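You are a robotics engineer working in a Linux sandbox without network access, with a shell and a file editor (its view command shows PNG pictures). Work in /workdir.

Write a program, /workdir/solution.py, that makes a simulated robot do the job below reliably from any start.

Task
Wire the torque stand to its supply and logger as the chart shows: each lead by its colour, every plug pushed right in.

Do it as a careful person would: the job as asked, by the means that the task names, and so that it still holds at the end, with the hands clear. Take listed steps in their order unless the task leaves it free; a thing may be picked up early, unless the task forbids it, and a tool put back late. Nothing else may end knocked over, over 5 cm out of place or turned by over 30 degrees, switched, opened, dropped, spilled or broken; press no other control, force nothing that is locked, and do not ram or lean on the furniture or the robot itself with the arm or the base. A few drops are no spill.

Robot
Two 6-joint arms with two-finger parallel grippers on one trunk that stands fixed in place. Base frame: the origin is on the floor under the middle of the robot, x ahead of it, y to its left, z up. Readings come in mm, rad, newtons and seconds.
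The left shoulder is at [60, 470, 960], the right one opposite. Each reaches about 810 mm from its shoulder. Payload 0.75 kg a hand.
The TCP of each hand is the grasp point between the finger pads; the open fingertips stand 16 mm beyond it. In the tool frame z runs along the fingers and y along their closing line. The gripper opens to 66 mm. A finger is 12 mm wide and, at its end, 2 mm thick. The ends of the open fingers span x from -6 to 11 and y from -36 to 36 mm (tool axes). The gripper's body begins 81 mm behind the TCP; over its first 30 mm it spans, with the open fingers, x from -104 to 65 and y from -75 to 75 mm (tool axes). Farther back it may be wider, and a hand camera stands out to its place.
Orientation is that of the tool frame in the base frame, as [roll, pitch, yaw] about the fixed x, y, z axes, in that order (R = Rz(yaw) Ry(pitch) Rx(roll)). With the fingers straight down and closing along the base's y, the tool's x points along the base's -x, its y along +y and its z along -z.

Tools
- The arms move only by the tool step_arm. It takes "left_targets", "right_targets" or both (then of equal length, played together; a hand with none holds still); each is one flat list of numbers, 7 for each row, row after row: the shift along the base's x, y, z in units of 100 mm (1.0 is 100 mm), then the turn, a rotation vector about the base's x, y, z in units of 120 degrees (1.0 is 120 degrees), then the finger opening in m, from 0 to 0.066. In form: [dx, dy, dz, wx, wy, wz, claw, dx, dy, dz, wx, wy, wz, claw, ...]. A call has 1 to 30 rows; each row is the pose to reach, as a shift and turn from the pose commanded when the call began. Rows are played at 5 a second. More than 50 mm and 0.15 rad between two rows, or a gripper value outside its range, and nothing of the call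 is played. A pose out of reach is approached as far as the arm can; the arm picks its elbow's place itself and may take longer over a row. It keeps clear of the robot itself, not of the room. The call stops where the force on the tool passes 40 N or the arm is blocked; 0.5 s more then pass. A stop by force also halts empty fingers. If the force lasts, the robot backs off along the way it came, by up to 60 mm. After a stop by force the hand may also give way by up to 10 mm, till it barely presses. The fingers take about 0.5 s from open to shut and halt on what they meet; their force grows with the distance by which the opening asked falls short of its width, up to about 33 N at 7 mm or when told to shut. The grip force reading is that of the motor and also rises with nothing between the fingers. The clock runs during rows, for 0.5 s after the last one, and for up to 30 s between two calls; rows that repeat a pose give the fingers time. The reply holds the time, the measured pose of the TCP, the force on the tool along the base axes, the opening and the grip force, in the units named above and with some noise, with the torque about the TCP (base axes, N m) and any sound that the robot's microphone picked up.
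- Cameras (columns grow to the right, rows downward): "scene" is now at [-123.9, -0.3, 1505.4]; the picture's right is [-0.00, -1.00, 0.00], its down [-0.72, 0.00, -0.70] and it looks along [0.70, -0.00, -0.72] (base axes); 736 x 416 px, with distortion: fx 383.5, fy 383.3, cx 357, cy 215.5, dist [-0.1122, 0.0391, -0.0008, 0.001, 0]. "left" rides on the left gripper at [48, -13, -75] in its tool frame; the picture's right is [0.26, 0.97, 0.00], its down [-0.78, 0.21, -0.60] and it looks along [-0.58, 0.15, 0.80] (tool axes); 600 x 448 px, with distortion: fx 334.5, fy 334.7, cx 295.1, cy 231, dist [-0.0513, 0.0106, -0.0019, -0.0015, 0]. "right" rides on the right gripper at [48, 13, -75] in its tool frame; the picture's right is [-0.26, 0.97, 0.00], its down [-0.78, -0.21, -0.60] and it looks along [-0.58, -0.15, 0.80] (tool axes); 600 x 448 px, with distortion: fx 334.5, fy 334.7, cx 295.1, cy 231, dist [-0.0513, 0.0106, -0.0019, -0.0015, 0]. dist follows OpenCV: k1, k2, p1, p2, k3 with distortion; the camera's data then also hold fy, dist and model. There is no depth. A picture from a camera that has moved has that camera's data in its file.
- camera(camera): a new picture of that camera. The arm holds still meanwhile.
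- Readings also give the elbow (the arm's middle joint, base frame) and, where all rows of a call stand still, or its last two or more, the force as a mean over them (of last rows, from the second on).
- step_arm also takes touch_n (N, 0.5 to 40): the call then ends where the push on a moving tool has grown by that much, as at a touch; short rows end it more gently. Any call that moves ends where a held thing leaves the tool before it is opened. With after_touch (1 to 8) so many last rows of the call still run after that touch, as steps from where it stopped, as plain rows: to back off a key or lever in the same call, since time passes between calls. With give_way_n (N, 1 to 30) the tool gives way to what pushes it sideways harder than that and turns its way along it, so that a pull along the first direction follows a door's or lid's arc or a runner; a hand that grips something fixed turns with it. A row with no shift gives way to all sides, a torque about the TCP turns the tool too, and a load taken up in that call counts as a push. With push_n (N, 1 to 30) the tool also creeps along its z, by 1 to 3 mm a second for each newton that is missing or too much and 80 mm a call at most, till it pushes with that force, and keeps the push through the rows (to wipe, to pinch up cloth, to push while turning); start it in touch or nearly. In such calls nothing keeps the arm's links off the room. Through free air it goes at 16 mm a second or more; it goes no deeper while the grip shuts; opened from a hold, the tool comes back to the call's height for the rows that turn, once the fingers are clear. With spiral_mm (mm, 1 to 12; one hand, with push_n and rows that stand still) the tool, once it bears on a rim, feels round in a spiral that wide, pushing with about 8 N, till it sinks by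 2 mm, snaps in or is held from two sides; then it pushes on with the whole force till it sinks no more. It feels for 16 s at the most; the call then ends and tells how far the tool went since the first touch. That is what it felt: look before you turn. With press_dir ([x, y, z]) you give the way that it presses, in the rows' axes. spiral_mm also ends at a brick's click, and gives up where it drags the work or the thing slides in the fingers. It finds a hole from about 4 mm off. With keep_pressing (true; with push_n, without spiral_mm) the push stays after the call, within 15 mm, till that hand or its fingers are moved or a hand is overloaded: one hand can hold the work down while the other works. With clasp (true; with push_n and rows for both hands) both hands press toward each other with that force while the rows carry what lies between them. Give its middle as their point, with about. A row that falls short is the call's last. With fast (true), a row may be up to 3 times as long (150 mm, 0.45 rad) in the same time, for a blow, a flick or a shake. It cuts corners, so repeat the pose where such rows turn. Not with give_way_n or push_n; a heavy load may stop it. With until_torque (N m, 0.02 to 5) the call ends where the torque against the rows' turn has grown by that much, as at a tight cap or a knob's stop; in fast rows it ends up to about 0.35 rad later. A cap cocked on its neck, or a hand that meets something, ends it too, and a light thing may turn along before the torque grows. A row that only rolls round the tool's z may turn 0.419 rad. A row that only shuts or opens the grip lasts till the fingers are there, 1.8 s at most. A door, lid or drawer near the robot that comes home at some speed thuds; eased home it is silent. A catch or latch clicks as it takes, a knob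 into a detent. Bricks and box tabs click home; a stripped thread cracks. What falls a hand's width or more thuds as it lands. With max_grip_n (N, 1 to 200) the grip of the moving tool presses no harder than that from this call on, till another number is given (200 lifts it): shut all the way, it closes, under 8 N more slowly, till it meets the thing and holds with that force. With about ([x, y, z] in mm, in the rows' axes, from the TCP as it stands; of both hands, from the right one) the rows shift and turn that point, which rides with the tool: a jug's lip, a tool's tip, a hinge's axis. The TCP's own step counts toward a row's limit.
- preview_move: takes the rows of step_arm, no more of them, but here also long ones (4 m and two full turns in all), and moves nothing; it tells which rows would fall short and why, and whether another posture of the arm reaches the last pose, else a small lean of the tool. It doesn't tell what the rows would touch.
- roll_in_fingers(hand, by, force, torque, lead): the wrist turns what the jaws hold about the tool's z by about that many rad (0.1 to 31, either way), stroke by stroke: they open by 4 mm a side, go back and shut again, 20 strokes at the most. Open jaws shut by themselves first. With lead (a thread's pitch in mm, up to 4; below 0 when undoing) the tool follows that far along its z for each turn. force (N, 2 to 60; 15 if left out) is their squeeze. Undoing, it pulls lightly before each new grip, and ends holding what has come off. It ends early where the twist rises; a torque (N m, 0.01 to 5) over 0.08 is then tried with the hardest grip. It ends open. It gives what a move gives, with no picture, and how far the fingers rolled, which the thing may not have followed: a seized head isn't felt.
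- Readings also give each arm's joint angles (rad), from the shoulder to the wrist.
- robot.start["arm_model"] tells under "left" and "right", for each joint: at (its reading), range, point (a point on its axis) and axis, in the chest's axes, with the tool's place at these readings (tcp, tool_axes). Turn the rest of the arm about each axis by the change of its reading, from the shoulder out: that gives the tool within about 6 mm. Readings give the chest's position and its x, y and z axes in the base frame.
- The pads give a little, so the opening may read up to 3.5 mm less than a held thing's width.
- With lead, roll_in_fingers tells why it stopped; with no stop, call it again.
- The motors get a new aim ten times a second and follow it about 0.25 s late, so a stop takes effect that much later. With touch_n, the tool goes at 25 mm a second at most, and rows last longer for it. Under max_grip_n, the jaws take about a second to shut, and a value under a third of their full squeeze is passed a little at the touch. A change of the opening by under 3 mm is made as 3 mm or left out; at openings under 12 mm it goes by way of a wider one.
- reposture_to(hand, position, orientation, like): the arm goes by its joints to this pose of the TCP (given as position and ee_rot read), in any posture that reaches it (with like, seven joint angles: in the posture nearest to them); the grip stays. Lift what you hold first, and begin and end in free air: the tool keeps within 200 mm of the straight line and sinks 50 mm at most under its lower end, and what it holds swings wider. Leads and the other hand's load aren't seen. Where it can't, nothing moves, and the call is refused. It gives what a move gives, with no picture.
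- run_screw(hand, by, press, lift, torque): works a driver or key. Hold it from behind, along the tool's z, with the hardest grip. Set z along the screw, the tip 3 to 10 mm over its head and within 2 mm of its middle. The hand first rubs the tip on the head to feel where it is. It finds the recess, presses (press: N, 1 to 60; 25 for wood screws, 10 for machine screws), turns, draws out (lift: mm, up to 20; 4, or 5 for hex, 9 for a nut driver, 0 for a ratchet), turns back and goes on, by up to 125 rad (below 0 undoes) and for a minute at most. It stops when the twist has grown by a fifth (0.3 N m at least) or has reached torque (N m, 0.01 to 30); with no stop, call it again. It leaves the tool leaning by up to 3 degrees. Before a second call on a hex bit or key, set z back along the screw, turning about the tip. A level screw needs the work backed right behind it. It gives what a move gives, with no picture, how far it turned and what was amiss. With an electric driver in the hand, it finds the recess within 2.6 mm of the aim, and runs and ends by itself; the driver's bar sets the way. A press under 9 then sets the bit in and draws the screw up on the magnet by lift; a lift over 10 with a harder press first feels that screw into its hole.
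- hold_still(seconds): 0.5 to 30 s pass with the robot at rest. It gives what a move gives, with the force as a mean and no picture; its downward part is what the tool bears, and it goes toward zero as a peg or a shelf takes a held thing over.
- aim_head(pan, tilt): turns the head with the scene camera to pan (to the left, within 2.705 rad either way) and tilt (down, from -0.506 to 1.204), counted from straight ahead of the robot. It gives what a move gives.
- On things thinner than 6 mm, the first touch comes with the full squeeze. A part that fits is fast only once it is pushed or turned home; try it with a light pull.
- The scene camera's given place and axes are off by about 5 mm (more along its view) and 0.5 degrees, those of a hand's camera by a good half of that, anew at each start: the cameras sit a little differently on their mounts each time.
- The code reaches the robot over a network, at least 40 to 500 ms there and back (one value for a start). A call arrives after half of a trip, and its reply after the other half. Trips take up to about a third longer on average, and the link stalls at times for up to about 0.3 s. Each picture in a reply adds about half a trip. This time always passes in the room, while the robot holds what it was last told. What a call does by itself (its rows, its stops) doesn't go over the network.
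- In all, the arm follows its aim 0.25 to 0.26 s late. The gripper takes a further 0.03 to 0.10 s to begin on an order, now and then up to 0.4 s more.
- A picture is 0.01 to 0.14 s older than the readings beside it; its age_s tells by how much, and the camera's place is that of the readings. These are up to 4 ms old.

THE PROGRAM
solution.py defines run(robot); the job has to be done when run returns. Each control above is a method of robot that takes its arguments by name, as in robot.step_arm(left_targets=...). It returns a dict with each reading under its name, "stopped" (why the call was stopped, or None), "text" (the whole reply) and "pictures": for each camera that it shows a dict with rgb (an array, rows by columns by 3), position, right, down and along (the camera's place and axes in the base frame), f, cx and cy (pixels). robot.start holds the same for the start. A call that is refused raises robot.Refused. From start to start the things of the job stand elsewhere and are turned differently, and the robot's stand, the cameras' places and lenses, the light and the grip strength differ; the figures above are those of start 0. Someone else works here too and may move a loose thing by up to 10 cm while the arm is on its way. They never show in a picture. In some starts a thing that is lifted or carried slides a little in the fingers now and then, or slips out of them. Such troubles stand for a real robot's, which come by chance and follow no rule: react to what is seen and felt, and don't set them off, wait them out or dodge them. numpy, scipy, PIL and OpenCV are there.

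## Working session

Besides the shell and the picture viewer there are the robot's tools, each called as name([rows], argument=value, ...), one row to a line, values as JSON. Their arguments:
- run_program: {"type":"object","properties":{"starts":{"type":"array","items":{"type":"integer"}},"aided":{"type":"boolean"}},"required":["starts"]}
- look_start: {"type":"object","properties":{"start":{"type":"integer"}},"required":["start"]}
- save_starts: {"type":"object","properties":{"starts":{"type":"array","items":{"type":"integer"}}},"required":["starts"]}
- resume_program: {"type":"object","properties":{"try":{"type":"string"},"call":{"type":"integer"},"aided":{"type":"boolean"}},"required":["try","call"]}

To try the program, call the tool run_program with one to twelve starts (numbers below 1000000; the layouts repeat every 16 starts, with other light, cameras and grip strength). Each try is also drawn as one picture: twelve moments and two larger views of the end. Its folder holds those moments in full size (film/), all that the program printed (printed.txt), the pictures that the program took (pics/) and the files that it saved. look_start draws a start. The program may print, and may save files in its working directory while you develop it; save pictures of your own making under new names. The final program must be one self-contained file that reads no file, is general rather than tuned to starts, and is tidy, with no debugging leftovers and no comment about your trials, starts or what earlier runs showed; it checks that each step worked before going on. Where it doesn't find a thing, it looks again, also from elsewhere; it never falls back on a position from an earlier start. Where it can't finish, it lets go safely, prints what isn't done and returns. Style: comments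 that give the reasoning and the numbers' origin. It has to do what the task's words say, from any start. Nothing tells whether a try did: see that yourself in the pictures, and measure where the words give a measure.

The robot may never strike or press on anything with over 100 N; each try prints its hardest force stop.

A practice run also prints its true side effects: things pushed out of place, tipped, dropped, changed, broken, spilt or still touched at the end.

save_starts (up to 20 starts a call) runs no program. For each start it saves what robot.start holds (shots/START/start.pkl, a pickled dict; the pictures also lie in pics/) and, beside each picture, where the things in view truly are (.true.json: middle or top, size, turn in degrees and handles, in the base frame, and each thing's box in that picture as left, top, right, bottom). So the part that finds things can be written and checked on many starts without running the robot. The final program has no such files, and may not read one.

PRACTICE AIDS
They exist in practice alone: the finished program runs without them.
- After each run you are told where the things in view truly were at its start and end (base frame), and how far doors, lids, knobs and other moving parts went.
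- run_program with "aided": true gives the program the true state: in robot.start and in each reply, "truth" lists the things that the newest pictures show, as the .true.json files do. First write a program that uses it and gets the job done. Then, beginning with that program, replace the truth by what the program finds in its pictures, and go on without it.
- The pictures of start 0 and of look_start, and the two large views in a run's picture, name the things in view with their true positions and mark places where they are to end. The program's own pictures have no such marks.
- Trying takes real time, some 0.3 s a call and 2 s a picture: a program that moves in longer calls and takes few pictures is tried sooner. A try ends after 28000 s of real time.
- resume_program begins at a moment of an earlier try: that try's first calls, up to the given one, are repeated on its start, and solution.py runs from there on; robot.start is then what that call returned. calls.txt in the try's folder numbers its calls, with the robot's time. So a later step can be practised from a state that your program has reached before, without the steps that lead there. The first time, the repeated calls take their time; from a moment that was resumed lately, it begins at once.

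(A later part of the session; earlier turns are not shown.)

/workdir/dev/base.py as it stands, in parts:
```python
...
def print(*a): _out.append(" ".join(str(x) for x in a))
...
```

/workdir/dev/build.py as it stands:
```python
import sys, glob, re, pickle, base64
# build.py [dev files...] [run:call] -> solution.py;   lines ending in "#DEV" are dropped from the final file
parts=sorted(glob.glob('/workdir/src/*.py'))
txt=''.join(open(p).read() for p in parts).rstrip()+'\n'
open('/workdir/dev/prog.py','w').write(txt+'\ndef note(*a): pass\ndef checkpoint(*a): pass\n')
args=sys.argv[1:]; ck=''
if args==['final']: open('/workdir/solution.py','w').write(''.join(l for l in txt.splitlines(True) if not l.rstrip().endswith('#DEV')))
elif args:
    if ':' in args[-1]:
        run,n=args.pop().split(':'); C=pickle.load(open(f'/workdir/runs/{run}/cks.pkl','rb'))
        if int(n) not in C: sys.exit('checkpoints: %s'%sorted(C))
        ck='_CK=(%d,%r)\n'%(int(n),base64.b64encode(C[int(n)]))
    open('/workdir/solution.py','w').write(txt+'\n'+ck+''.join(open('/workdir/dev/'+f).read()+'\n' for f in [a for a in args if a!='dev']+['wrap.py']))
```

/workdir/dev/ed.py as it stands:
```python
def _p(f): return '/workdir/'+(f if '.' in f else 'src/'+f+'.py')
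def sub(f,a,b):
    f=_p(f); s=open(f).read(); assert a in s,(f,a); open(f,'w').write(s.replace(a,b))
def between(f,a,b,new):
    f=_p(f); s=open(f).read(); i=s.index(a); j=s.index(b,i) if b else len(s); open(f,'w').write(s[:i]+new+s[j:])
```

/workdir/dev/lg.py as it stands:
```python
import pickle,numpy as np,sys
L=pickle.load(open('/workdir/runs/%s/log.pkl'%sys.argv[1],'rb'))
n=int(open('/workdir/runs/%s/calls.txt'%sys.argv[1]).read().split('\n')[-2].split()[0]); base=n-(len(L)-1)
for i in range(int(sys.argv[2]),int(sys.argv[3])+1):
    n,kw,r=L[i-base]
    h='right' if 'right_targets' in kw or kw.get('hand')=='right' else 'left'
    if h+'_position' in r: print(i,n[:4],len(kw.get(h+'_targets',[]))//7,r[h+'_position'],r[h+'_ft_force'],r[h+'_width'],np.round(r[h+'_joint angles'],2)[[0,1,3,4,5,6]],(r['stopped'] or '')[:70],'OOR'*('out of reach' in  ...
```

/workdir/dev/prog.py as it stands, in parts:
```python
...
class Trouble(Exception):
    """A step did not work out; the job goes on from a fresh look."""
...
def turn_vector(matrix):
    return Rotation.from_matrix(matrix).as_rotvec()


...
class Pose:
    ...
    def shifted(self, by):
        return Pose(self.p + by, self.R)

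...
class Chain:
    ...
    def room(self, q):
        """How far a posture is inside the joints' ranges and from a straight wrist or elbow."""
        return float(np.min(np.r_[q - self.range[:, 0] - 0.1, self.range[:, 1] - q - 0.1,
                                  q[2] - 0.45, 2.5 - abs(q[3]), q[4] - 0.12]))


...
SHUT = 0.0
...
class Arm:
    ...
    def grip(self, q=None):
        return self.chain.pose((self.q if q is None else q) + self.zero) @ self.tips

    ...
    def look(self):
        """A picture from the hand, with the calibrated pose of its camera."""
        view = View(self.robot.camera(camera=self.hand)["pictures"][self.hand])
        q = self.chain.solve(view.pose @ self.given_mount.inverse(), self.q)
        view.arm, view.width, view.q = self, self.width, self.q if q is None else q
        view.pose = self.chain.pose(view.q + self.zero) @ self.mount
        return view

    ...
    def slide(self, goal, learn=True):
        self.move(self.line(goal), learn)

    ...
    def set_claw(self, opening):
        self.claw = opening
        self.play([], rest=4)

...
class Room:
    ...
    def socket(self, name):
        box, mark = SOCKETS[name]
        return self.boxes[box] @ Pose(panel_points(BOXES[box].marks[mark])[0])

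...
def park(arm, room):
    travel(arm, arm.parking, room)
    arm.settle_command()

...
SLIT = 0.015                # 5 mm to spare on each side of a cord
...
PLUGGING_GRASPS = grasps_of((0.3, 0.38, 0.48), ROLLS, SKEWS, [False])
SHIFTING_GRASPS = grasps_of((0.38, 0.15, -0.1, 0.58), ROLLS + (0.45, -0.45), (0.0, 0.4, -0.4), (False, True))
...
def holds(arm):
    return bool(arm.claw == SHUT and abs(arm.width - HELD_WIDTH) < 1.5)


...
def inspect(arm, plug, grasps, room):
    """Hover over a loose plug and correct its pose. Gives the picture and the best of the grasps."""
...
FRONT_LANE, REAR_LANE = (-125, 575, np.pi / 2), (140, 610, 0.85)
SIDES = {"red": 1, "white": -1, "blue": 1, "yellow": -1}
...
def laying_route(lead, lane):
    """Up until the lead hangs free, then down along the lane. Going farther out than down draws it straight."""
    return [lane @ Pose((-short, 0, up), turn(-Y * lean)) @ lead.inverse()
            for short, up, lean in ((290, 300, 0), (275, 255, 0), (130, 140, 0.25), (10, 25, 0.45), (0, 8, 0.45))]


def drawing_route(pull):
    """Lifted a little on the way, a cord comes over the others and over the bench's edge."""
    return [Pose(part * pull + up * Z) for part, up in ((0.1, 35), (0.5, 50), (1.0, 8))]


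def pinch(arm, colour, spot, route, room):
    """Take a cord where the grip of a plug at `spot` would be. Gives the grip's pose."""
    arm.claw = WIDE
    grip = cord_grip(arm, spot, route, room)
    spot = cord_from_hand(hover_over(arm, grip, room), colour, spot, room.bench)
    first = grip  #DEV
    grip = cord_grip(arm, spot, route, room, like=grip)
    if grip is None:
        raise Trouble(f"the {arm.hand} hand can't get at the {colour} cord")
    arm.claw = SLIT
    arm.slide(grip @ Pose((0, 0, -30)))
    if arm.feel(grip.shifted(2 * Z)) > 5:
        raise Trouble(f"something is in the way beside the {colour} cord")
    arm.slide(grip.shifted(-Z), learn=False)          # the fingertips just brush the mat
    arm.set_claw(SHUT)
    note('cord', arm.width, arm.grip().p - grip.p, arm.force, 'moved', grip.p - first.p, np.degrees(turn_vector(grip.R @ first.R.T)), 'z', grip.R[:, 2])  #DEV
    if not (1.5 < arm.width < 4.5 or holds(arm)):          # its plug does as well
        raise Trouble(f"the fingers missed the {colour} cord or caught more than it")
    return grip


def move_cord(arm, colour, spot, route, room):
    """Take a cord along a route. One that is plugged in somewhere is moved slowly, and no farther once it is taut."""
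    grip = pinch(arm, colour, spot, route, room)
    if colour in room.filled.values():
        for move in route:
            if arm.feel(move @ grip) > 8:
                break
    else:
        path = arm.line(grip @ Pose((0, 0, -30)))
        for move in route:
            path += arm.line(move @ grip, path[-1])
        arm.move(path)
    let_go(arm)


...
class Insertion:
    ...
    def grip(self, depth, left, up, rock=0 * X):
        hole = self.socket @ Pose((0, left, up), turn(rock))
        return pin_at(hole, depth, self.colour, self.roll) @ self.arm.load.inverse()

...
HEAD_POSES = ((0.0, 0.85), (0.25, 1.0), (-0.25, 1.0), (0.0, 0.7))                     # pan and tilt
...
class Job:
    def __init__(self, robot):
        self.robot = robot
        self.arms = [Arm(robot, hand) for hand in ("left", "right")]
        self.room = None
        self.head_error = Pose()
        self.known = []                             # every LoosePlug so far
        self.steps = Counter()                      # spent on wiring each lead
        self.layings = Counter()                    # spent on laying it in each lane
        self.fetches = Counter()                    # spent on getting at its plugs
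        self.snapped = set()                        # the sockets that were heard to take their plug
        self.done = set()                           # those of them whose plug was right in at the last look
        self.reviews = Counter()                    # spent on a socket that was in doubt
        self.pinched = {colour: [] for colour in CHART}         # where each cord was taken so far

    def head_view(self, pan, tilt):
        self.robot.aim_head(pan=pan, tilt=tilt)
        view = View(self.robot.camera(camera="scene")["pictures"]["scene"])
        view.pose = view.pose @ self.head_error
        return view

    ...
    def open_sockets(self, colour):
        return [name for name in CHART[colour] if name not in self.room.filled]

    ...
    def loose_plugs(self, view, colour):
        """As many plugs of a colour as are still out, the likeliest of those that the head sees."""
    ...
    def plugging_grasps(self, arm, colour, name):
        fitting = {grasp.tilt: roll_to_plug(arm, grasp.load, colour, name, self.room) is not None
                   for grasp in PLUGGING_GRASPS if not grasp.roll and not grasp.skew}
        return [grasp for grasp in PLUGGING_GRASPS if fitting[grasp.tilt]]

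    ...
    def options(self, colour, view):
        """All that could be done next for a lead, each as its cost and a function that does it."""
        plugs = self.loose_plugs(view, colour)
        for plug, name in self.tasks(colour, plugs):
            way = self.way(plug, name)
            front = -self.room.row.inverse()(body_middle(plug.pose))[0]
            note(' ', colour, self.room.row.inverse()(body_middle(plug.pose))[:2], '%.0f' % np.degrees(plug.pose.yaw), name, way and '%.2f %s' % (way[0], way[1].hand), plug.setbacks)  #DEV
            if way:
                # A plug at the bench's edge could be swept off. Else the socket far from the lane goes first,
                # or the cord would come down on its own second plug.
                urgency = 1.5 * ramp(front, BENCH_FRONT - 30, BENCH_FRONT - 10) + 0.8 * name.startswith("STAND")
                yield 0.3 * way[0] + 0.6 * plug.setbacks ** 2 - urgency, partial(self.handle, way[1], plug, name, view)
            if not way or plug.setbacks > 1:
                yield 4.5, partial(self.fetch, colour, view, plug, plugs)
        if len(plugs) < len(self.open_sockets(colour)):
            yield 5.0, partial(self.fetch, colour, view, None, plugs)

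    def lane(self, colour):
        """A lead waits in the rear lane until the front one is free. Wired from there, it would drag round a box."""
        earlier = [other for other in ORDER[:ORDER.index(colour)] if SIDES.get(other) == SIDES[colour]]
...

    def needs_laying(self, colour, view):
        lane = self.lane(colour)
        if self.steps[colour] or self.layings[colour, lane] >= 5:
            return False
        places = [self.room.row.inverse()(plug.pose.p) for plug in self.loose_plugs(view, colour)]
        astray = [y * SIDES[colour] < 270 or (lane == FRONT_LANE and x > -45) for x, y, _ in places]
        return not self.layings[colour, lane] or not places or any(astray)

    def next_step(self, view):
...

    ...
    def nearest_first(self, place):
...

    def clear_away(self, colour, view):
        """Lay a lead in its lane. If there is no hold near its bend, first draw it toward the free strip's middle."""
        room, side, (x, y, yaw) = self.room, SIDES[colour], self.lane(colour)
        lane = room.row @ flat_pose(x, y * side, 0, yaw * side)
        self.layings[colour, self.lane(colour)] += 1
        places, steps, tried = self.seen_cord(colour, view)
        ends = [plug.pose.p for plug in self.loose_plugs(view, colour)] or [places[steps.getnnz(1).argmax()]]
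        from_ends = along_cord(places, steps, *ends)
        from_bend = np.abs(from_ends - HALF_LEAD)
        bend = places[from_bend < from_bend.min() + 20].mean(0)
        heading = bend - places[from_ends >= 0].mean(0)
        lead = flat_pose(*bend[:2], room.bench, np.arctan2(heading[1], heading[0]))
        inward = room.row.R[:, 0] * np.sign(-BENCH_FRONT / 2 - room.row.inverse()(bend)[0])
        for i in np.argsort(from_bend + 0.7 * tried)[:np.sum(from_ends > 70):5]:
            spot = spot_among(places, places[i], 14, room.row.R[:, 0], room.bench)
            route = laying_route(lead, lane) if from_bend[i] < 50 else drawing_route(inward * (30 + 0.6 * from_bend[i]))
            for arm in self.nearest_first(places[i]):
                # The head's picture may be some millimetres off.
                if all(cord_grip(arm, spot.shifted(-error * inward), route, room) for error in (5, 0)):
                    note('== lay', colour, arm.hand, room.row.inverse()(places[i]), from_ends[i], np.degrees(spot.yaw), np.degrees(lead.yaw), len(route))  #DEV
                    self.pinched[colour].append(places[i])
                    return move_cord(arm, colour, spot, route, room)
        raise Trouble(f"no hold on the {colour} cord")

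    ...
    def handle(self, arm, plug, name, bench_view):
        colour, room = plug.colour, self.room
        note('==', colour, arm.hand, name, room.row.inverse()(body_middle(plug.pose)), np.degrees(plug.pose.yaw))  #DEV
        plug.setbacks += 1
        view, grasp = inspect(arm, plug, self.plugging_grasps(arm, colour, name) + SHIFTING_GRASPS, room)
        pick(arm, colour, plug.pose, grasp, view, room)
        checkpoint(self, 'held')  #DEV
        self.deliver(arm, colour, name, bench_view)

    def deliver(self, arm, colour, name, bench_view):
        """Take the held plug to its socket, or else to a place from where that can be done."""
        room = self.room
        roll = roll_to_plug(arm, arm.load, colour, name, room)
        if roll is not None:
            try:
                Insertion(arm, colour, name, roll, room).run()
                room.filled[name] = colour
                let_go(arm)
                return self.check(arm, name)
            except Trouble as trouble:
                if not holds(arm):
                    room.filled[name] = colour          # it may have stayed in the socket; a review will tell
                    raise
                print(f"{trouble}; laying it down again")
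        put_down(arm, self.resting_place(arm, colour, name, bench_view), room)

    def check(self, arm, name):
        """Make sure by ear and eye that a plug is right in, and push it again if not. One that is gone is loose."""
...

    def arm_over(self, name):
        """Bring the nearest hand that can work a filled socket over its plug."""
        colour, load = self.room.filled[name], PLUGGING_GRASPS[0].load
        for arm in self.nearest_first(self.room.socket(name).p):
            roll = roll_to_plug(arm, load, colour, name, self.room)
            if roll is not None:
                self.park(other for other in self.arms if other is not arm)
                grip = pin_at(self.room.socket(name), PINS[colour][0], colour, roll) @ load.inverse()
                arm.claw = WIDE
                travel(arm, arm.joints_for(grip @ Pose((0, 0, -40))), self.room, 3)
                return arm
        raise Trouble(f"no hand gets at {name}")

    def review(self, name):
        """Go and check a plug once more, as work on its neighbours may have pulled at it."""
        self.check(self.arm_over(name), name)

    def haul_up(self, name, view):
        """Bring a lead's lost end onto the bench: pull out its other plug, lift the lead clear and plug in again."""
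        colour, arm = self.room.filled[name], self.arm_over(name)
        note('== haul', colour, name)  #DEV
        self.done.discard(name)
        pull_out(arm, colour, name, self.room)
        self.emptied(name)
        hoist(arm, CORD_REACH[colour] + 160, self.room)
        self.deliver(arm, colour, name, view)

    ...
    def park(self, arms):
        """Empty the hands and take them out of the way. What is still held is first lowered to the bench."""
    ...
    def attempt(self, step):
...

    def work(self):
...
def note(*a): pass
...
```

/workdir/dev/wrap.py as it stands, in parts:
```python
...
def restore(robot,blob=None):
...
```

resume_program(try="038_start105", call=554)

```text
start 105: the program ran to its end; ended at 1182 s after 2 calls; force stops 0; side effects: none; picture: runs/039_start105/film.png
truly, at the start (base frame, mm): red lead middle [345.0, 442.0, 743.0]; red plug middle [301.0, 318.0, 746.0], turned -11.0 degrees; red plug middle [338.0, 310.0, 746.0], turned -11.0 degrees; blue lead middle [442.0, 356.0, 743.0]; blue plug middle [416.0, 222.0, 746.0], turned -3.0 degrees; blue plug middle [453.0, 219.0, 746.0], turned -3.0 degrees; black lead middle [331.0, -16.0, 742.0]; black plug middle [350.0, 149.0, 746.0], turned -10.0 degrees; black plug middle [388.0, 143.0, 746.0], turned -10.0 degrees; yellow lead middle [442.0, -222.0, 743.0]; yellow plug middle [394.0, -104.0, 746.0], turned 18.0 degrees; yellow plug middle [430.0, -92.0, 746.0], turned 18.0 degrees; white lead middle [339.0, -293.0, 743.0]; white plug middle [298.0, -165.0, 746.0], turned 10.0 degrees; white plug middle [335.0, -158.0, 746.0], turned 10.0 degrees
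truly, at the end (base frame, mm): red lead middle [343.0, 299.0, 761.0]; red plug middle [459.0, 181.0, 781.0], turned 89.0 degrees; red plug middle [460.0, 420.0, 782.0], turned 90.0 degrees; blue lead middle [338.0, 243.0, 759.0]; blue plug middle [459.0, 127.0, 782.0], turned 90.0 degrees; blue plug middle [459.0, 360.0, 782.0], turned 90.0 degrees; black lead middle [337.0, 104.0, 758.0]; black plug middle [462.0, 300.0, 782.0], turned -89.0 degrees; black plug middle [462.0, -100.0, 782.0], turned -90.0 degrees; yellow lead middle [343.0, -67.0, 761.0]; yellow plug middle [462.0, 19.0, 782.0], turned -90.0 degrees; yellow plug middle [462.0, -160.0, 782.0], turned -90.0 degrees; white lead middle [292.0, 64.0, 707.0]; white plug middle [462.0, 73.0, 782.0], turned -90.0 degrees
Traceback (most recent call last):
  File "solution.py", line 2043, in run
    try: _run(_Proxy(robot))
         ~~~~^^^^^^^^^^^^^^^
  File "solution.py", line 2000, in run
    travel(arm, arm.joints_for(room.row @ Pose((x,-30,110), hand_axes(0.3))), room, 3)
    ~~~~~~^^^^^^^^^^^^^^^^^^^^^^^^^^^^^^^^^^^^^^^^^^^^^^^^^^^^^^^^^^^^^^^^^^^^^^^^^^^^
  File "solution.py", line 638, in travel
    raise Trouble(f"the {arm.hand} arm does not reach")
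<run_path>.Trouble: the right arm does not reach
```

```bash
cd /workdir; ls runs/039_start105/pics | head -30; ls runs/039_start105/pics | wc -l; python3 - <<'E'
import glob,cv2
f=sorted(glob.glob('runs/039_start105/pics/*scene*.png'))[-1]; print(f)
im=cv2.imread(f); cv2.imwrite('tmp/a.png',cv2.resize(im[150:330,170:530],None,fx=3.5,fy=3.5,interpolation=cv2.INTER_CUBIC))
E
```

```text
610_scene.json
610_scene.png
2
runs/039_start105/pics/610_scene.png
```

View /workdir/tmp/a.png

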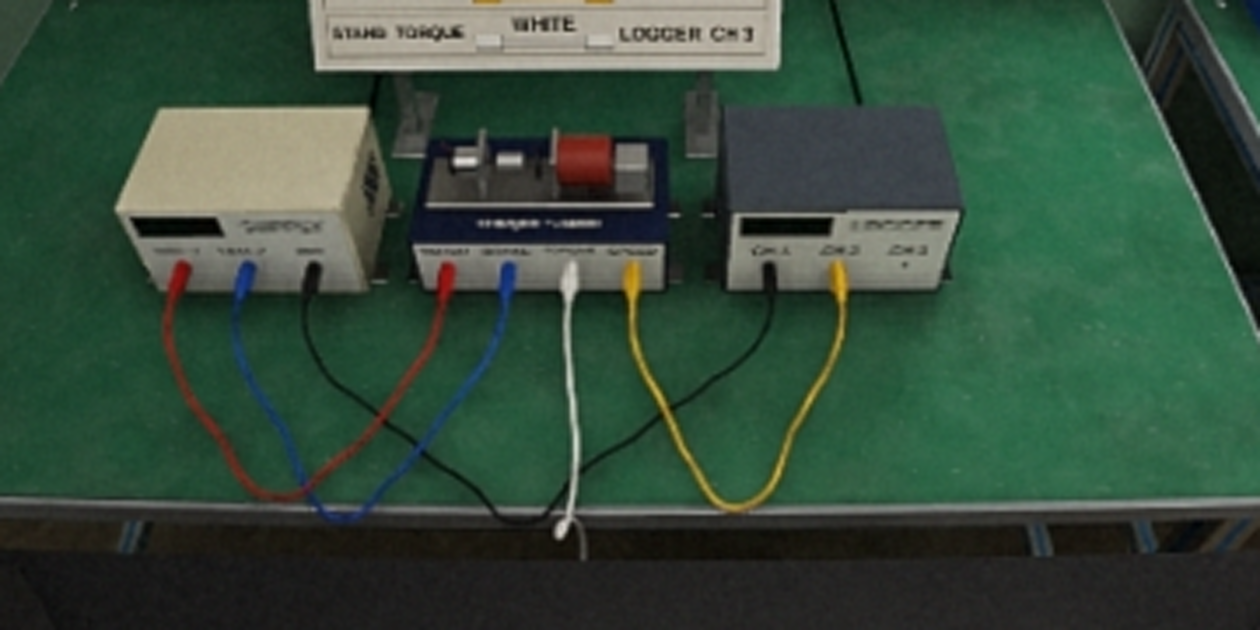

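```bash
cd /workdir; for r in 038_start108 037_start99; do echo $r; grep -E "== lay|cord |PRINT|STOPPED" runs/$r/out.txt | cut -c1-200; done; echo; grep -h -E "PRINT|STOPPED" runs/03[78]*/out.txt | sed 's/^\[[0-9]*\] //' | cut -c1-110 | sed 's/row [0-9]*/row N/' | sort | uniq -c | sort -rn
```

```text
038_start108
[61] == lay red left [-205.  446.    2.] 195.91 -72.29 109.69 3
[67] cord 3.30 [ 0.49  0.27 -0.81] [-0.05  0.34  3.07] moved [-1.63 -0.52  0.  ] [0.  0.  6.2] z [ 0.  0. -1.]
[75] == lay red left [-175.  494.    2.] 251.07 -2.22 99.14 5
[81] cord 2.60 [ 1.06 -0.16 -0.07] [ 1.97 -0.14  3.65] moved [-1.94  2.08  0.  ] [ 0.    0.   14.74] z [ 0.  0. -1.]
[90] == lay white right [-135. -442.    2.] 250.21 2.52 -91.19 5
[96] cord 2.60 [ 1.11  1.1  -0.18] [-0.61  1.55  6.49] moved [-0.41 -4.73  0.  ] [  0.     0.   -20.95] z [ 0.  0. -1.]
[105] == lay blue left [-13. 424.   2.] 257.91 -33.17 80.26 5
[111] cord 3.00 [-0.3  -0.5  -1.42] [-1.22 -0.14  3.01] moved [-4.8   3.84  0.  ] [-0.   -0.   35.31] z [ 0.15  0.01 -0.99]
[120] == lay yellow right [ -39. -312.    2.] 238.51 16.86 -82.99 5
[126] cord 3.00 [0.93 1.2  0.51] [-3.98 -1.04  6.87] moved [ 0.04 -5.28  0.  ] [ -0.     0.   -15.95] z [ 0.15  0.   -0.99]
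[385] == lay red left [139. 620.   2.] 249.87 -22.32 48.95 5
[391] cord 0.00 [ 0.87  0.17 -0.54] [-7.49 -2.55  2.5 ] moved [-27.85  -2.58  -0.75] [-1.63  8.93 65.26] z [ 0.  0. -1.]
[391] PRINT the fingers missed the red cord or caught more than it; looking again
[398] == lay red left [115. 628.   2.] 238.14 -2.33 51.26 5
[404] cord 0.00 [0.87 0.34 0.75] [ 5.85  1.89 -0.41] moved [-5.47  1.8   0.  ] [ 0.    0.   32.08] z [ 0.  0. -1.]
[404] PRINT the fingers missed the red cord or caught more than it; looking again
[411] == lay red left [141. 594.   2.] 221.07 81.02 51.40 5
[417] cord 0.00 [-0.    0.53  0.28] [ 8.84  2.53 -2.63] moved [ 4.17 -7.29  0.  ] [  0.     0.   -11.33] z [ 0.  0. -1.]
[417] PRINT the fingers missed the red cord or caught more than it; looking again
[424] == lay red left [143. 626.   2.] 248.81 -42.80 46.79 5
[430] cord 3.00 [-0.25  0.01 -1.97] [-3.13 -1.16  1.9 ] moved [-1.26 -2.6   0.  ] [ -0.     0.   -13.13] z [ 0.08 -0.12 -0.99]
[525] == lay white right [ 147. -630.    2.] 257.12 -0.34 -47.55 5
[531] cord 3.00 [ 1.11 -1.22  1.96] [-12.08   2.87   6.92] moved [-3.58 11.86  0.  ] [-0.    0.   19.37] z [ 0.14  0.05 -0.99]
[644] PRINT all five leads are wired
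037_start99
[65] == lay red left [-205.  472.    2.] 258.21 20.45 99.95 5
[71] cord 2.50 [ 0.06  2.36 -0.6 ] [ 0.56  6.86 13.39] moved [ 0.45 -2.17  0.  ] [0.   0.   3.55] z [ 0.  0. -1.]
[80] == lay white right [-205. -382.    2.] 132.81 68.41 -111.52 3
[86] cord 2.30 [-0.11  1.27 -0.37] [-1.22  0.78 18.25] moved [ 0.9  -2.66  0.  ] [  0.     0.   -28.05] z [ 0.  0. -1.]
[94] == lay white right [-181. -484.    2.] 250.52 -10.60 -106.66 5
[100] cord 2.80 [ 0.71 -0.13 -0.47] [ 0.28 -0.68  2.48] moved [0.15 0.56 0.  ] [  0.     0.   -25.09] z [ 0.  0. -1.]
[109] == lay blue left [-87. 302.   2.] 257.82 25.35 90.67 5
[115] cord 2.30 [ 0.45 -1.11 -1.02] [ 0.15 -0.28  1.99] moved [ 9.16 -0.3   0.  ] [  0.     0.   -28.69] z [ 0.  0. -1.]
[125] == lay yellow right [ -21. -346.    2.] 237.92 33.50 -79.84 5
[131] cord 2.50 [ 0.42  1.42 -0.58] [0.91 1.72 6.99] moved [ 0.19 -2.4  -0.52] [  7.95   3.39 -20.82] z [ 0.29  0.06 -0.96]
[241] PRINT the black plug doesn't go into LOGGER CH 1; laying it down again
[433] STOPPED stopped in row 6 (right hand): the held thing left the tool; the commanded pose is now the measured one
[433] PRINT the right arm was stopped: stopped in row 6 (right hand): the held thing left the tool; the commanded pose is now the measured one; looking again
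[440] PRINT the yellow plug is not in STAND SPEED; looking again
[529] == lay red left [135. 622.   2.] 253.41 -14.48 48.02 5
[535] cord 0.00 [ 1.73 -0.06  0.4 ] [-4.01 -0.48  1.6 ] moved [ 1.59 -2.95  0.  ] [  0.     0.   -12.46] z [ 0.  0. -1.]
[535] PRINT the fingers missed the red cord or caught more than it; looking again
[542] == lay red left [123. 600.   2.] 245.23 -11.53 50.23 5
[548] cord 3.00 [ 0.68  1.14 -0.63] [-8.19 -1.4   1.81] moved [1.29 0.27 0.  ] [ 0.    0.   -0.98] z [ 0.  0. -1.]
[637] == lay white right [ 139. -612.    2.] 246.84 38.18 -40.80 5
[643] cord 3.00 [-0.12  0.32 -1.37] [ 2.44 -1.27  1.79] moved [ 0.59 -2.04  0.  ] [ -0.    -0.   -16.52] z [ 0.14  0.06 -0.99]
[756] PRINT all five leads are wired

     19 PRINT all five leads are wired
     10 PRINT no white plug where one was seen; looking again
      4 PRINT the fingers missed the red cord or caught more than it; looking again
      3 STOPPED stopped in row N (left hand): the force on the tool changed by as much as was asked; the commanded po
      3 PRINT something is in the way beside the blue cord; looking again
      2 STOPPED stopped in row N (right hand): the held thing left the tool; the commanded pose is now the measured on
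      2 PRINT the right arm was stopped: stopped in row N (right hand): the held thing left the tool; the commanded po
      2 PRINT the fingers missed the white cord or caught more than it; looking again
      1 STOPPED stopped in row N (left hand): the held thing left the tool; the commanded pose is now the measured on
      1 PRINT the yellow plug is not in STAND SPEED; looking again
      1 PRINT the white plug doesn't go into LOGGER CH 3; laying it down again
      1 PRINT the left hand can't get at the red cord; looking again
      1 PRINT the left arm was stopped: stopped in row N (left hand): the held thing left the tool; the commanded pos
      1 PRINT the black plug doesn't go into LOGGER CH 1; laying it down again
```

```bash
cd /workdir; cat > dev/a.py <<'E'
def run(robot):
    job=restore(robot); room=job.room
    for k in range(2):
        view=job.head_view(*HEAD_POSES[k])
        ok=job.attempt(job.next_step(view))
        job.arms[0].look()
        job.park(job.arms)
        if ok: break
E
python3 dev/build.py a.py 038_start108:383; python3 dev/lg.py 038_start108 386 392
```

```text
386 step 16 [602.0, 620.6, 825.9] [-8.0, -3.4, 1.3] 27.0 [-0.33  0.84  1.05  0.19  1.19 -0.77]  
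388 step 18 [585.7, 615.5, 790.9] [-9.3, -2.9, 0.1] 14.8 [-0.3   0.92  1.02  0.09  1.26  0.45]  
389 step 12 [583.9, 615.1, 761.7] [-3.6, -1.3, 2.0] 14.8 [-0.3   0.96  1.03  0.09  1.21  0.44]  
390 step 3 [585.9, 615.7, 759.9] [-7.3, -2.5, 2.4] 14.8 [-0.3   0.97  1.02  0.09  1.2   0.45]  
391 step 5 [586.1, 615.9, 760.1] [-7.1, -2.7, 1.7] 0.0 [-0.3   0.97  1.02  0.09  1.2   0.45]  
392 step 3 [586.0, 615.9, 759.9] [5.1, 1.7, -0.1] 0.0 [-0.3   0.97  1.03  0.09  1.2   0.45]  
```

resume_program(try="038_start108", call=383)

```text
start 108: the program ran to its end; ended at 757 s after 16 calls; force stops 0; side effects: none; picture: runs/040_start108/film.png
truly, at the start (base frame, mm): red lead middle [270.0, 388.0, 741.0]; red plug middle [315.0, 263.0, 746.0], turned 28.0 degrees; red plug middle [348.0, 281.0, 746.0], turned 28.0 degrees; blue lead middle [441.0, 324.0, 743.0]; blue plug middle [400.0, 194.0, 746.0], turned -14.0 degrees; blue plug middle [437.0, 185.0, 746.0], turned -14.0 degrees; black lead middle [380.0, -153.0, 743.0]; black plug middle [402.0, 13.0, 746.0], turned -14.0 degrees; black plug middle [439.0, 3.0, 746.0], turned -13.0 degrees; yellow lead middle [425.0, -221.0, 743.0]; yellow plug middle [386.0, -97.0, 746.0], turned 9.0 degrees; yellow plug middle [431.0, -91.0, 746.0], turned 3.0 degrees; white lead middle [344.0, -347.0, 743.0]; white plug middle [327.0, -214.0, 746.0], turned -1.0 degrees; white plug middle [363.0, -215.0, 747.0], turned -1.0 degrees
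truly, at the end (base frame, mm): red lead middle [355.0, 485.0, 743.0]; red plug middle [327.0, 351.0, 746.0], turned -1.0 degrees; red plug middle [384.0, 359.0, 746.0], turned -5.0 degrees; blue lead middle [338.0, 140.0, 760.0]; blue plug middle [460.0, 27.0, 782.0], turned 90.0 degrees; blue plug middle [459.0, 260.0, 782.0], turned 90.0 degrees; black lead middle [338.0, 0.0, 756.0]; black plug middle [462.0, 200.0, 782.0], turned -90.0 degrees; black plug middle [462.0, -200.0, 782.0], turned -90.0 degrees; yellow lead middle [343.0, -171.0, 761.0]; yellow plug middle [462.0, -81.0, 782.0], turned -90.0 degrees; yellow plug middle [462.0, -260.0, 782.0], turned -90.0 degrees; white lead middle [553.0, -548.0, 743.0]; white plug middle [426.0, -483.0, 746.0], turned 50.0 degrees; white plug middle [487.0, -434.0, 746.0], turned 46.0 degrees
```

```bash
cd /workdir; cat runs/040_start108/out.txt | cut -c1-200; ls runs/040_start108/pics; python3 - <<'E'
import glob,cv2,numpy as np
f=sorted(glob.glob('runs/040_start108/pics/*left*.png'))[0]
s=sorted(glob.glob('runs/040_start108/pics/*scene*.png'))[0]
a=cv2.resize(cv2.imread(f),None,fx=1.4,fy=1.4,interpolation=cv2.INTER_CUBIC)
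b=cv2.resize(cv2.imread(s)[150:300,60:210],(a.shape[0],a.shape[0]),interpolation=cv2.INTER_CUBIC)
cv2.imwrite('tmp/a.png',np.hstack([a,b]))
E
```

```text
[385] == lay red left [141. 618.   2.] 248.82 -31.52 48.85 5
[391] cord 3.30 [ 0.11 -0.23 -2.2 ] [-2.18 -0.94  1.6 ] moved [0.65 3.82 0.  ] [-0.   -0.    2.09] z [ 0.13 -0.07 -0.99]
[399] real 56.56 cpu 1.42
432_scene.json
432_scene.png
434_left.json
434_left.png
444_left.json
444_left.png
```

View /workdir/tmp/a.png

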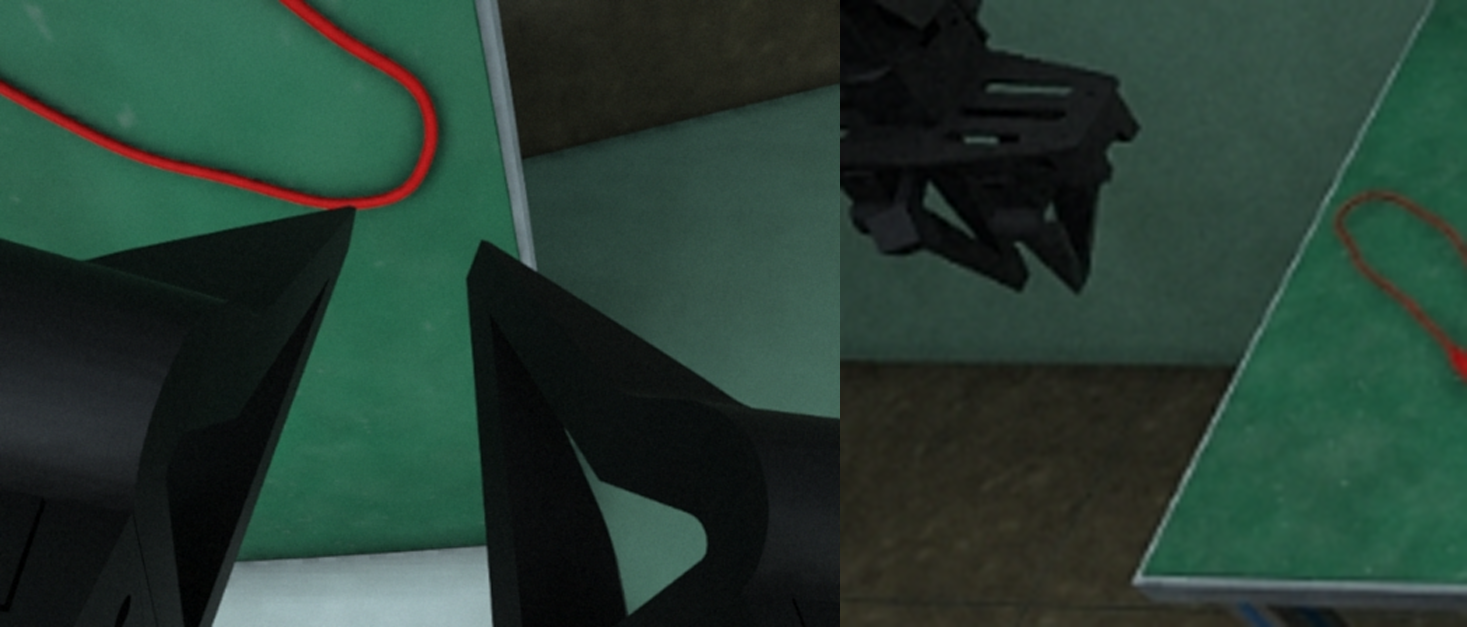

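```bash
cd /workdir; cat > /tmp/e.py <<'E'
from ed import *
sub('85_hand','''    arm.slide(grip.shifted(-Z), learn=False)          # the fingertips just brush the mat
    arm.set_claw(SHUT)
    note('cord', arm.width, arm.grip().p - grip.p, arm.force, 'moved', grip.p - first.p, np.degrees(turn_vector(grip.R @ first.R.T)), 'z', grip.R[:, 2])  #DEV
    if not (1.5 < arm.width < 4.5 or holds(arm)):          # its plug does as well
        raise Trouble(f"the fingers missed the {colour} cord or caught more than it")
    return grip
''','''    # The fingertips have to brush the mat, and far from the panels its height may be 2 mm off.
    for depth in (1, 3.5):
        arm.slide(grip.shifted(-depth * Z), learn=False)
        arm.set_claw(SHUT)
        note('cord', arm.width, arm.grip().p - grip.p, arm.force, 'moved', grip.p - first.p, np.degrees(turn_vector(grip.R @ first.R.T)), 'z', grip.R[:, 2])  #DEV
        if 1.5 < arm.width < 4.5 or holds(arm):            # its plug does as well
            return grip
        if arm.width > 1.5:
            break
        arm.set_claw(SLIT)
    raise Trouble(f"the fingers missed the {colour} cord or caught more than it")
''')
sub('90_job','''        self.fetches = Counter()  ''','''        self.laid = {}                              # the lane that it was carried all the way to
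        self.misled = Counter()                     # how often in a row a hand found no plug where the head saw one
        self.fetches = Counter()  ''')
sub('90_job','''        return not self.layings[colour, lane] or not places or any(astray)''','''        return self.laid.get(colour) != lane or not places or any(astray)''')
sub('90_job','''                    return move_cord(arm, colour, spot, route, room)
''','''                    move_cord(arm, colour, spot, route, room)
                    self.laid[colour] = self.lane(colour) if at_bend else None
                    return
''')
sub('90_job','''            route = laying_route(lead, lane) if from_bend[i] < 50 else drawing_route(inward * (30 + 0.6 * from_bend[i]))
''','''            at_bend = from_bend[i] < 50
            route = laying_route(lead, lane) if at_bend else drawing_route(inward * (30 + 0.6 * from_bend[i]))
''')
sub('90_job','''        plugs = self.loose_plugs(view, colour)
        for plug, name in self.tasks''','''        # A bright cord can look like a plug all along its length.
        plugs = self.loose_plugs(view, colour) if self.misled[colour] < 3 else []
        for plug, name in self.tasks''')
sub('90_job','''        plug.setbacks += 1
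        view, grasp = inspect(arm, plug, self.plugging_grasps(arm, colour, name) + SHIFTING_GRASPS, room)
''','''        plug.setbacks += 1
        self.misled[colour] += 1
        view, grasp = inspect(arm, plug, self.plugging_grasps(arm, colour, name) + SHIFTING_GRASPS, room)
        self.misled[colour] = 0
''')
sub('90_job','''        room = self.room
        if plug:
            plug.doubt += 0.15''','''        room = self.room
        self.misled[colour] = 0
        if plug:
            plug.doubt += 0.15''')
sub('90_job','''    def arm_over(self, name):
        """Bring the nearest hand that can work a filled socket over its plug."""
        colour, load = self.room.filled[name], PLUGGING_GRASPS[0].load
        for arm in self.nearest_first(self.room.socket(name).p):''','''    def arm_over(self, name, near):
        """Bring a hand over the plug in a socket: of those that can work it, the nearest to the socket `near`."""
        colour, load = self.room.filled[name], PLUGGING_GRASPS[0].load
        for arm in self.nearest_first(self.room.socket(near).p):''')
sub('90_job','self.check(self.arm_over(name), name)','self.check(self.arm_over(name, name), name)')
sub('90_job','''        colour, arm = self.room.filled[name], self.arm_over(name)
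''','''        colour = self.room.filled[name]
        arm = self.arm_over(name, self.open_sockets(colour)[0])
''')
E
cd dev; PYTHONPATH=$PYTHONPATH:. python3 /tmp/e.py; cd ..; grep -h "== lay" runs/03[78]*/out.txt | awk '{print $NF}' | sort | uniq -c; for r in runs/03[78]*; do echo -n "$(basename $r): "; grep "== lay" $r/out.txt | awk '{printf "%s%s ", substr($4,1,1), $NF}'; echo; done
```

```text
      3 3
    129 5
037_start100: r5 w5 b5 y5 r5 w5 
037_start101: r5 w5 b5 y5 r5 w5 
037_start102: r5 w5 b5 y5 r5 w5 
037_start103: r5 w5 b5 y5 r5 w5 
037_start96: r5 w5 b5 y5 r5 w5 
037_start97: r5 w5 b5 y5 r5 w5 
037_start98: r5 w5 b5 b5 b5 r5 y5 r5 r5 w5 
037_start99: r5 w3 w5 b5 y5 r5 r5 w5 
038_start104: r5 w5 b5 y5 r5 w5 
038_start105: r5 w5 b5 y5 r5 w5 
038_start106: r5 w5 b5 y5 r5 w5 
038_start107: r5 w5 b5 y5 r5 w5 
038_start108: r3 r5 w5 b5 y5 r5 r5 r5 r5 w5 
038_start109: r5 w5 b5 y5 r5 w5 
038_start110: r5 w5 b5 y5 r5 w5 
038_start111: r5 w5 b5 y5 r5 w5 
038_start115: r5 w3 w5 b5 y5 r5 w5 
038_start130: r5 w5 b5 b5 y5 r5 w5 
038_start143: r5 w5 b5 y5 r5 w5 
038_start157: r5 w5 b5 y5 r5 w5 
```

```bash
cd /workdir; cat > dev/a.py <<'E'
def run(robot):
    job=restore(robot); job.misled=Counter(); job.laid={c:FRONT_LANE for c in SIDES}; job.laid['white']=REAR_LANE
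    job.work()
    print(sorted(job.done))
E
python3 dev/build.py a.py 038_start105:554
```

```text
(no output)
```

resume_program(try="038_start105", call=554)

```text
start 105: the program ran to its end; ended at 1533 s after 178 calls; force stops 0; side effects: none; picture: runs/041_start105/film.png
truly, at the start (base frame, mm): red lead middle [345.0, 442.0, 743.0]; red plug middle [301.0, 318.0, 746.0], turned -11.0 degrees; red plug middle [338.0, 310.0, 746.0], turned -11.0 degrees; blue lead middle [442.0, 356.0, 743.0]; blue plug middle [416.0, 222.0, 746.0], turned -3.0 degrees; blue plug middle [453.0, 219.0, 746.0], turned -3.0 degrees; black lead middle [331.0, -16.0, 742.0]; black plug middle [350.0, 149.0, 746.0], turned -10.0 degrees; black plug middle [388.0, 143.0, 746.0], turned -10.0 degrees; yellow lead middle [442.0, -222.0, 743.0]; yellow plug middle [394.0, -104.0, 746.0], turned 18.0 degrees; yellow plug middle [430.0, -92.0, 746.0], turned 18.0 degrees; white lead middle [339.0, -293.0, 743.0]; white plug middle [298.0, -165.0, 746.0], turned 10.0 degrees; white plug middle [335.0, -158.0, 746.0], turned 10.0 degrees
truly, at the end (base frame, mm): red lead middle [343.0, 300.0, 761.0]; red plug middle [459.0, 181.0, 781.0], turned 89.0 degrees; red plug middle [460.0, 420.0, 782.0], turned 90.0 degrees; blue lead middle [338.0, 243.0, 759.0]; blue plug middle [459.0, 127.0, 782.0], turned 90.0 degrees; blue plug middle [459.0, 360.0, 782.0], turned 90.0 degrees; black lead middle [337.0, 103.0, 758.0]; black plug middle [462.0, 300.0, 782.0], turned -89.0 degrees; black plug middle [462.0, -100.0, 782.0], turned -90.0 degrees; yellow lead middle [343.0, -69.0, 761.0]; yellow plug middle [462.0, 19.0, 782.0], turned -89.0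 degrees; yellow plug middle [462.0, -160.0, 782.0], turned -90.0 degrees; white lead middle [423.0, -89.0, 778.0]; white plug middle [462.0, -220.0, 782.0], turned -90.0 degrees; white plug middle [462.0, 73.0, 782.0], turned -90.0 degrees
['LOGGER CH 1', 'LOGGER CH 2', 'LOGGER CH 3', 'STAND BRAKE', 'STAND MOTOR', 'STAND SPEED', 'STAND TORQUE', 'SUPPLY MON', 'SUPPLY OUT 1', 'SUPPLY OUT 2']
```

```bash
cd /workdir; grep -v -E "step|press|marks|RANGE|landing" runs/041_start105/out.txt | cut -c1-170 | head -70
```

```text
[556]   white [-133.  -32.] 0 LOGGER CH 3 0.61 right 0
[556] == white right LOGGER CH 3 [-133.   -32.     6.5] 0.00
[558] PRINT no white plug where one was seen; looking again
[562]   white [-125.  -30.] 12 LOGGER CH 3 0.51 right 0
[562] == white right LOGGER CH 3 [-125.   -30.     6.5] 12.00
[564] PRINT no white plug where one was seen; looking again
[568]   white [-183.  -36.] -12 LOGGER CH 3 0.59 right 0
[568] == white right LOGGER CH 3 [-183.   -36.     6.5] -12.00
[570] PRINT no white plug where one was seen; looking again
[575] == haul white STAND TORQUE
[578] behind 11.90
[583] TEXT heard: pop
[590] slid? 0.20 0.34
[590] load [-2.58 -0.47  4.35] [  0.83 -29.73  -0.91] 0.34 SLID 11.90
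[590] PRINT the right arm does not reach; laying it down again
[590] rest at [ -88.74 -118.5     6.5 ] 29.65 0.00
[593] STOPPED stopped in row 7 (right hand): the force on the tool changed by as much as was asked; the commanded pose now lies on the row's line, as far along as t
[600]   white [-131. -130.] -120 LOGGER CH 3 1.43 right 0
[600]   white [ -49. -304.] -132 STAND TORQUE 2.14 right 0
[600] == white right STAND TORQUE [ -49.  -304.     6.5] -132.00
[602] hover [-5.41  6.68  3.11] 16.11 (0.38, -0.15, 0.0, True)
[604] hover [ 0.11  0.44 -0.2 ] 6.73 (0.38, 0.15, -0.4, True)
[606] hover [ 1.35 -1.38  2.64] -4.80 (0.38, -0.15, -0.4, True)
[608] near [-1.83 -0.46  0.52] 0.62 z 13.89 offset 0
[611] down [0.65 1.77 0.97] [0.56 0.35 1.56]
[612] shut 12.60
[614] slid? 0.36 0.62
[614] load [-2.02  0.   -6.09] [-8.01 27.66  1.09] 0.62 SLID 12.60
[614] rest at [-100.  -313.     6.5] -90.35 0.00
[624]   white [-115. -294.] -102 LOGGER CH 3 0.51 right 0
[624]   white [-137.  -96.] 54 STAND TORQUE 0.68 left 0
[624] == white left STAND TORQUE [-137.   -96.     6.5] 54.00
[626] hover [-5.77 -4.54  0.  ] -0.90 (0.3, 0.0, 0.0, False)
[628] near [ 0.09 -0.02 -0.02] 0.47 z 6.70 offset 30
[632] down [ 2.15 -1.2   2.01] [ 0.7  -0.29  1.8 ]
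[633] shut 11.90
[635] load [-1.42  0.42 -1.2 ] [-0.02  0.13 -1.03] 0.58  11.90
[637] slid? 0.62 0.95
[637] load [-1.5  -0.31  1.12] [-0.51  1.52  0.82] 0.95  11.90
[639] load [-0.14  0.04 -0.1 ] [-0.39  0.    0.05] 0.85  11.90
[658] TEXT heard: snap
[663] seat STAND TORQUE 0.59 0.41
[667]   white [-123. -302.] -126 LOGGER CH 3 0.75 right 0
[667] == white right LOGGER CH 3 [-123.  -302.     6.5] -126.00
[670] hover [5.09 9.93 0.  ] 24.95 (0.38, -0.15, 0.0, False)
[672] hover [-2.15 -0.68  0.  ] -12.28 (0.38, 0.0, 0.0, False)
[674] near [ 1.21  1.5  -0.03] 0.43 z 6.85 offset 0
[677] down [ 0.67  0.82 -0.66] [0.5  0.57 1.62]
[678] shut 12.20
[680] slid? 0.25 0.59
[680] load [ 2.04 -0.95 -2.64] [ 7.68 16.34 -1.23] 0.59 SLID 12.20
[682] load [-0.19 -0.18 -0.34] [0.23 0.01 0.33] 0.39  12.20
[684] load [ 0.02 -0.27  0.18] [ 0.33 -0.06 -0.05] 0.34  12.20
[701] TEXT heard: snap
[706] seat LOGGER CH 3 0.29 0.27
[710] seat SUPPLY OUT 1 0.61 0.95
[712] seat SUPPLY OUT 2 0.58 0.97
[714] seat SUPPLY MON 0.90 0.86
[716] seat STAND MOTOR 1.34 0.93
[718] seat STAND BRAKE 0.66 0.95
[720] seat STAND TORQUE 0.57 0.34
[722] seat STAND SPEED 0.92 0.99
[726] seat LOGGER CH 1 0.31 0.73
[728] seat LOGGER CH 2 0.84 0.97
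[730] seat LOGGER CH 3 0.88 0.47
[732] PRINT ['LOGGER CH 1', 'LOGGER CH 2', 'LOGGER CH 3', 'STAND BRAKE', 'STAND MOTOR', 'STAND SPEED', 'STAND TORQUE', 'SUPPLY MON', 'SUPPLY OUT 1', 'SUPPLY OUT 2']
[732] real 491.24 cpu 12.66
```

```bash
cd /workdir; python3 dev/lg.py 041_start105 22 40; ls runs/041_start105/pics | grep png | head -16 | tr '\n' ' '; cat dev/v.py; cat dev/heads.py
```

```text
611_scene.png 613_right.png 617_scene.png 619_right.png 623_scene.png 625_right.png 629_scene.png 645_right.png 655_scene.png 657_right.png 659_right.png 661_right.png 663_right.png 669_right.png 679_scene.png 681_left.png import sys,pickle,glob,cv2,numpy as np
# v.py run zoom cols x,y,w,h call call ... : the last picture at or before each call
run='/workdir/runs/'+sys.argv[1]; z=float(sys.argv[2]); cols=int(sys.argv[3]); x,y,w,h=map(int,sys.argv[4].split(','))
def index(run):
    L=pickle.load(open(run+'/log.pkl','rb')); n=int(open(run+'/calls.txt').read().split('\n')[-2].split()[0]); base=n-(len(L)-1)
    files=[f for f in sorted(glob.glob(run+'/pics/*.png'),key=lambda f:int(f.split('/')[-1].split('_')[0])) if not f.split('/')[-1].startswith('000_')]
    cams=[i+base for i,e in enumerate(L) if i and e[2].get('pictures')]; return dict(zip(cams,files[-len(cams):]))
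I=index(run); ims=[]
for a in sys.argv[5:]:
    if a.startswith('0') and '_' in a: I=index('/workdir/runs/'+a); continue
    ks=[k for k in I if int(a.split('-')[0])<=k<=int(a.split('-')[1])] if '-' in a else [max(k for k in I if k<=int(a))]
    for k in ks:
        im=cv2.imread(I[k]); im=im if 'scene' in I[k] else im[::-1,::-1]
        im=cv2.resize(im[y:y+h,x:x+w] if 'scene' not in I[k] else cv2.resize(im[120:340,130:620],(w,w*220//490)),None,fx=z,fy=z,interpolation=cv2.INTER_CUBIC if z>1 else cv2.INTER_AREA)
        o=np.zeros((round(h*z),round(w*z),3),np.uint8); im=im[:o.shape[0],:o.shape[1]]; o[:im.shape[0],:im.shape[1]]=im
        cv2.putText(o,str(k),(3,12),0,.45,(0,255,255),1); ims.append(o)
ims+=[ims[0]*0]*(-len(ims)%cols); cv2.imwrite('/workdir/tmp/a.png',np.vstack([np.hstack(ims[i:i+cols]) for i in range(0,len(ims),cols)]))
import sys; from ck import *
# heads.py cols run [run...] : the head's pictures, drawn as seen from above
cols=int(sys.argv[1]); ims=[]
for a in sys.argv[2:]:
    run,*rg=a.split(':'); R=Run(run); lo,hi=map(int,rg[0].split('-')) if rg else (0,9999)
    for i in R.cams:
        if R.L[i][1]['camera']=='scene' and i>=R.C[0] and lo<=i<=hi:
            job,v=R.at(i); s=float(__import__("os").environ.get("S",2.9)); xs=np.arange(130,-250,-s); ys=np.arange(660,-660,-s)
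            P=np.stack([*np.meshgrid(xs,ys,indexing='ij'),np.full((len(xs),len(ys)),5.)],-1)
            im=np.clip(np.nan_to_num(v.sample(v.project(job.room.row(P))))[...,::-1]*1.2,0,255).astype(np.uint8).copy()
            cv2.putText(im,f'{run[4:]} {i}',(3,14),0,.5,(0,255,255),1); ims.append(im)
sheet(ims,cols)Traceback (most recent call last):
  File "/workdir/dev/lg.py", line 5, in <module>
    n,kw,r=L[i-base]
           ~^^^^^^^^
IndexError: list index out of range
```

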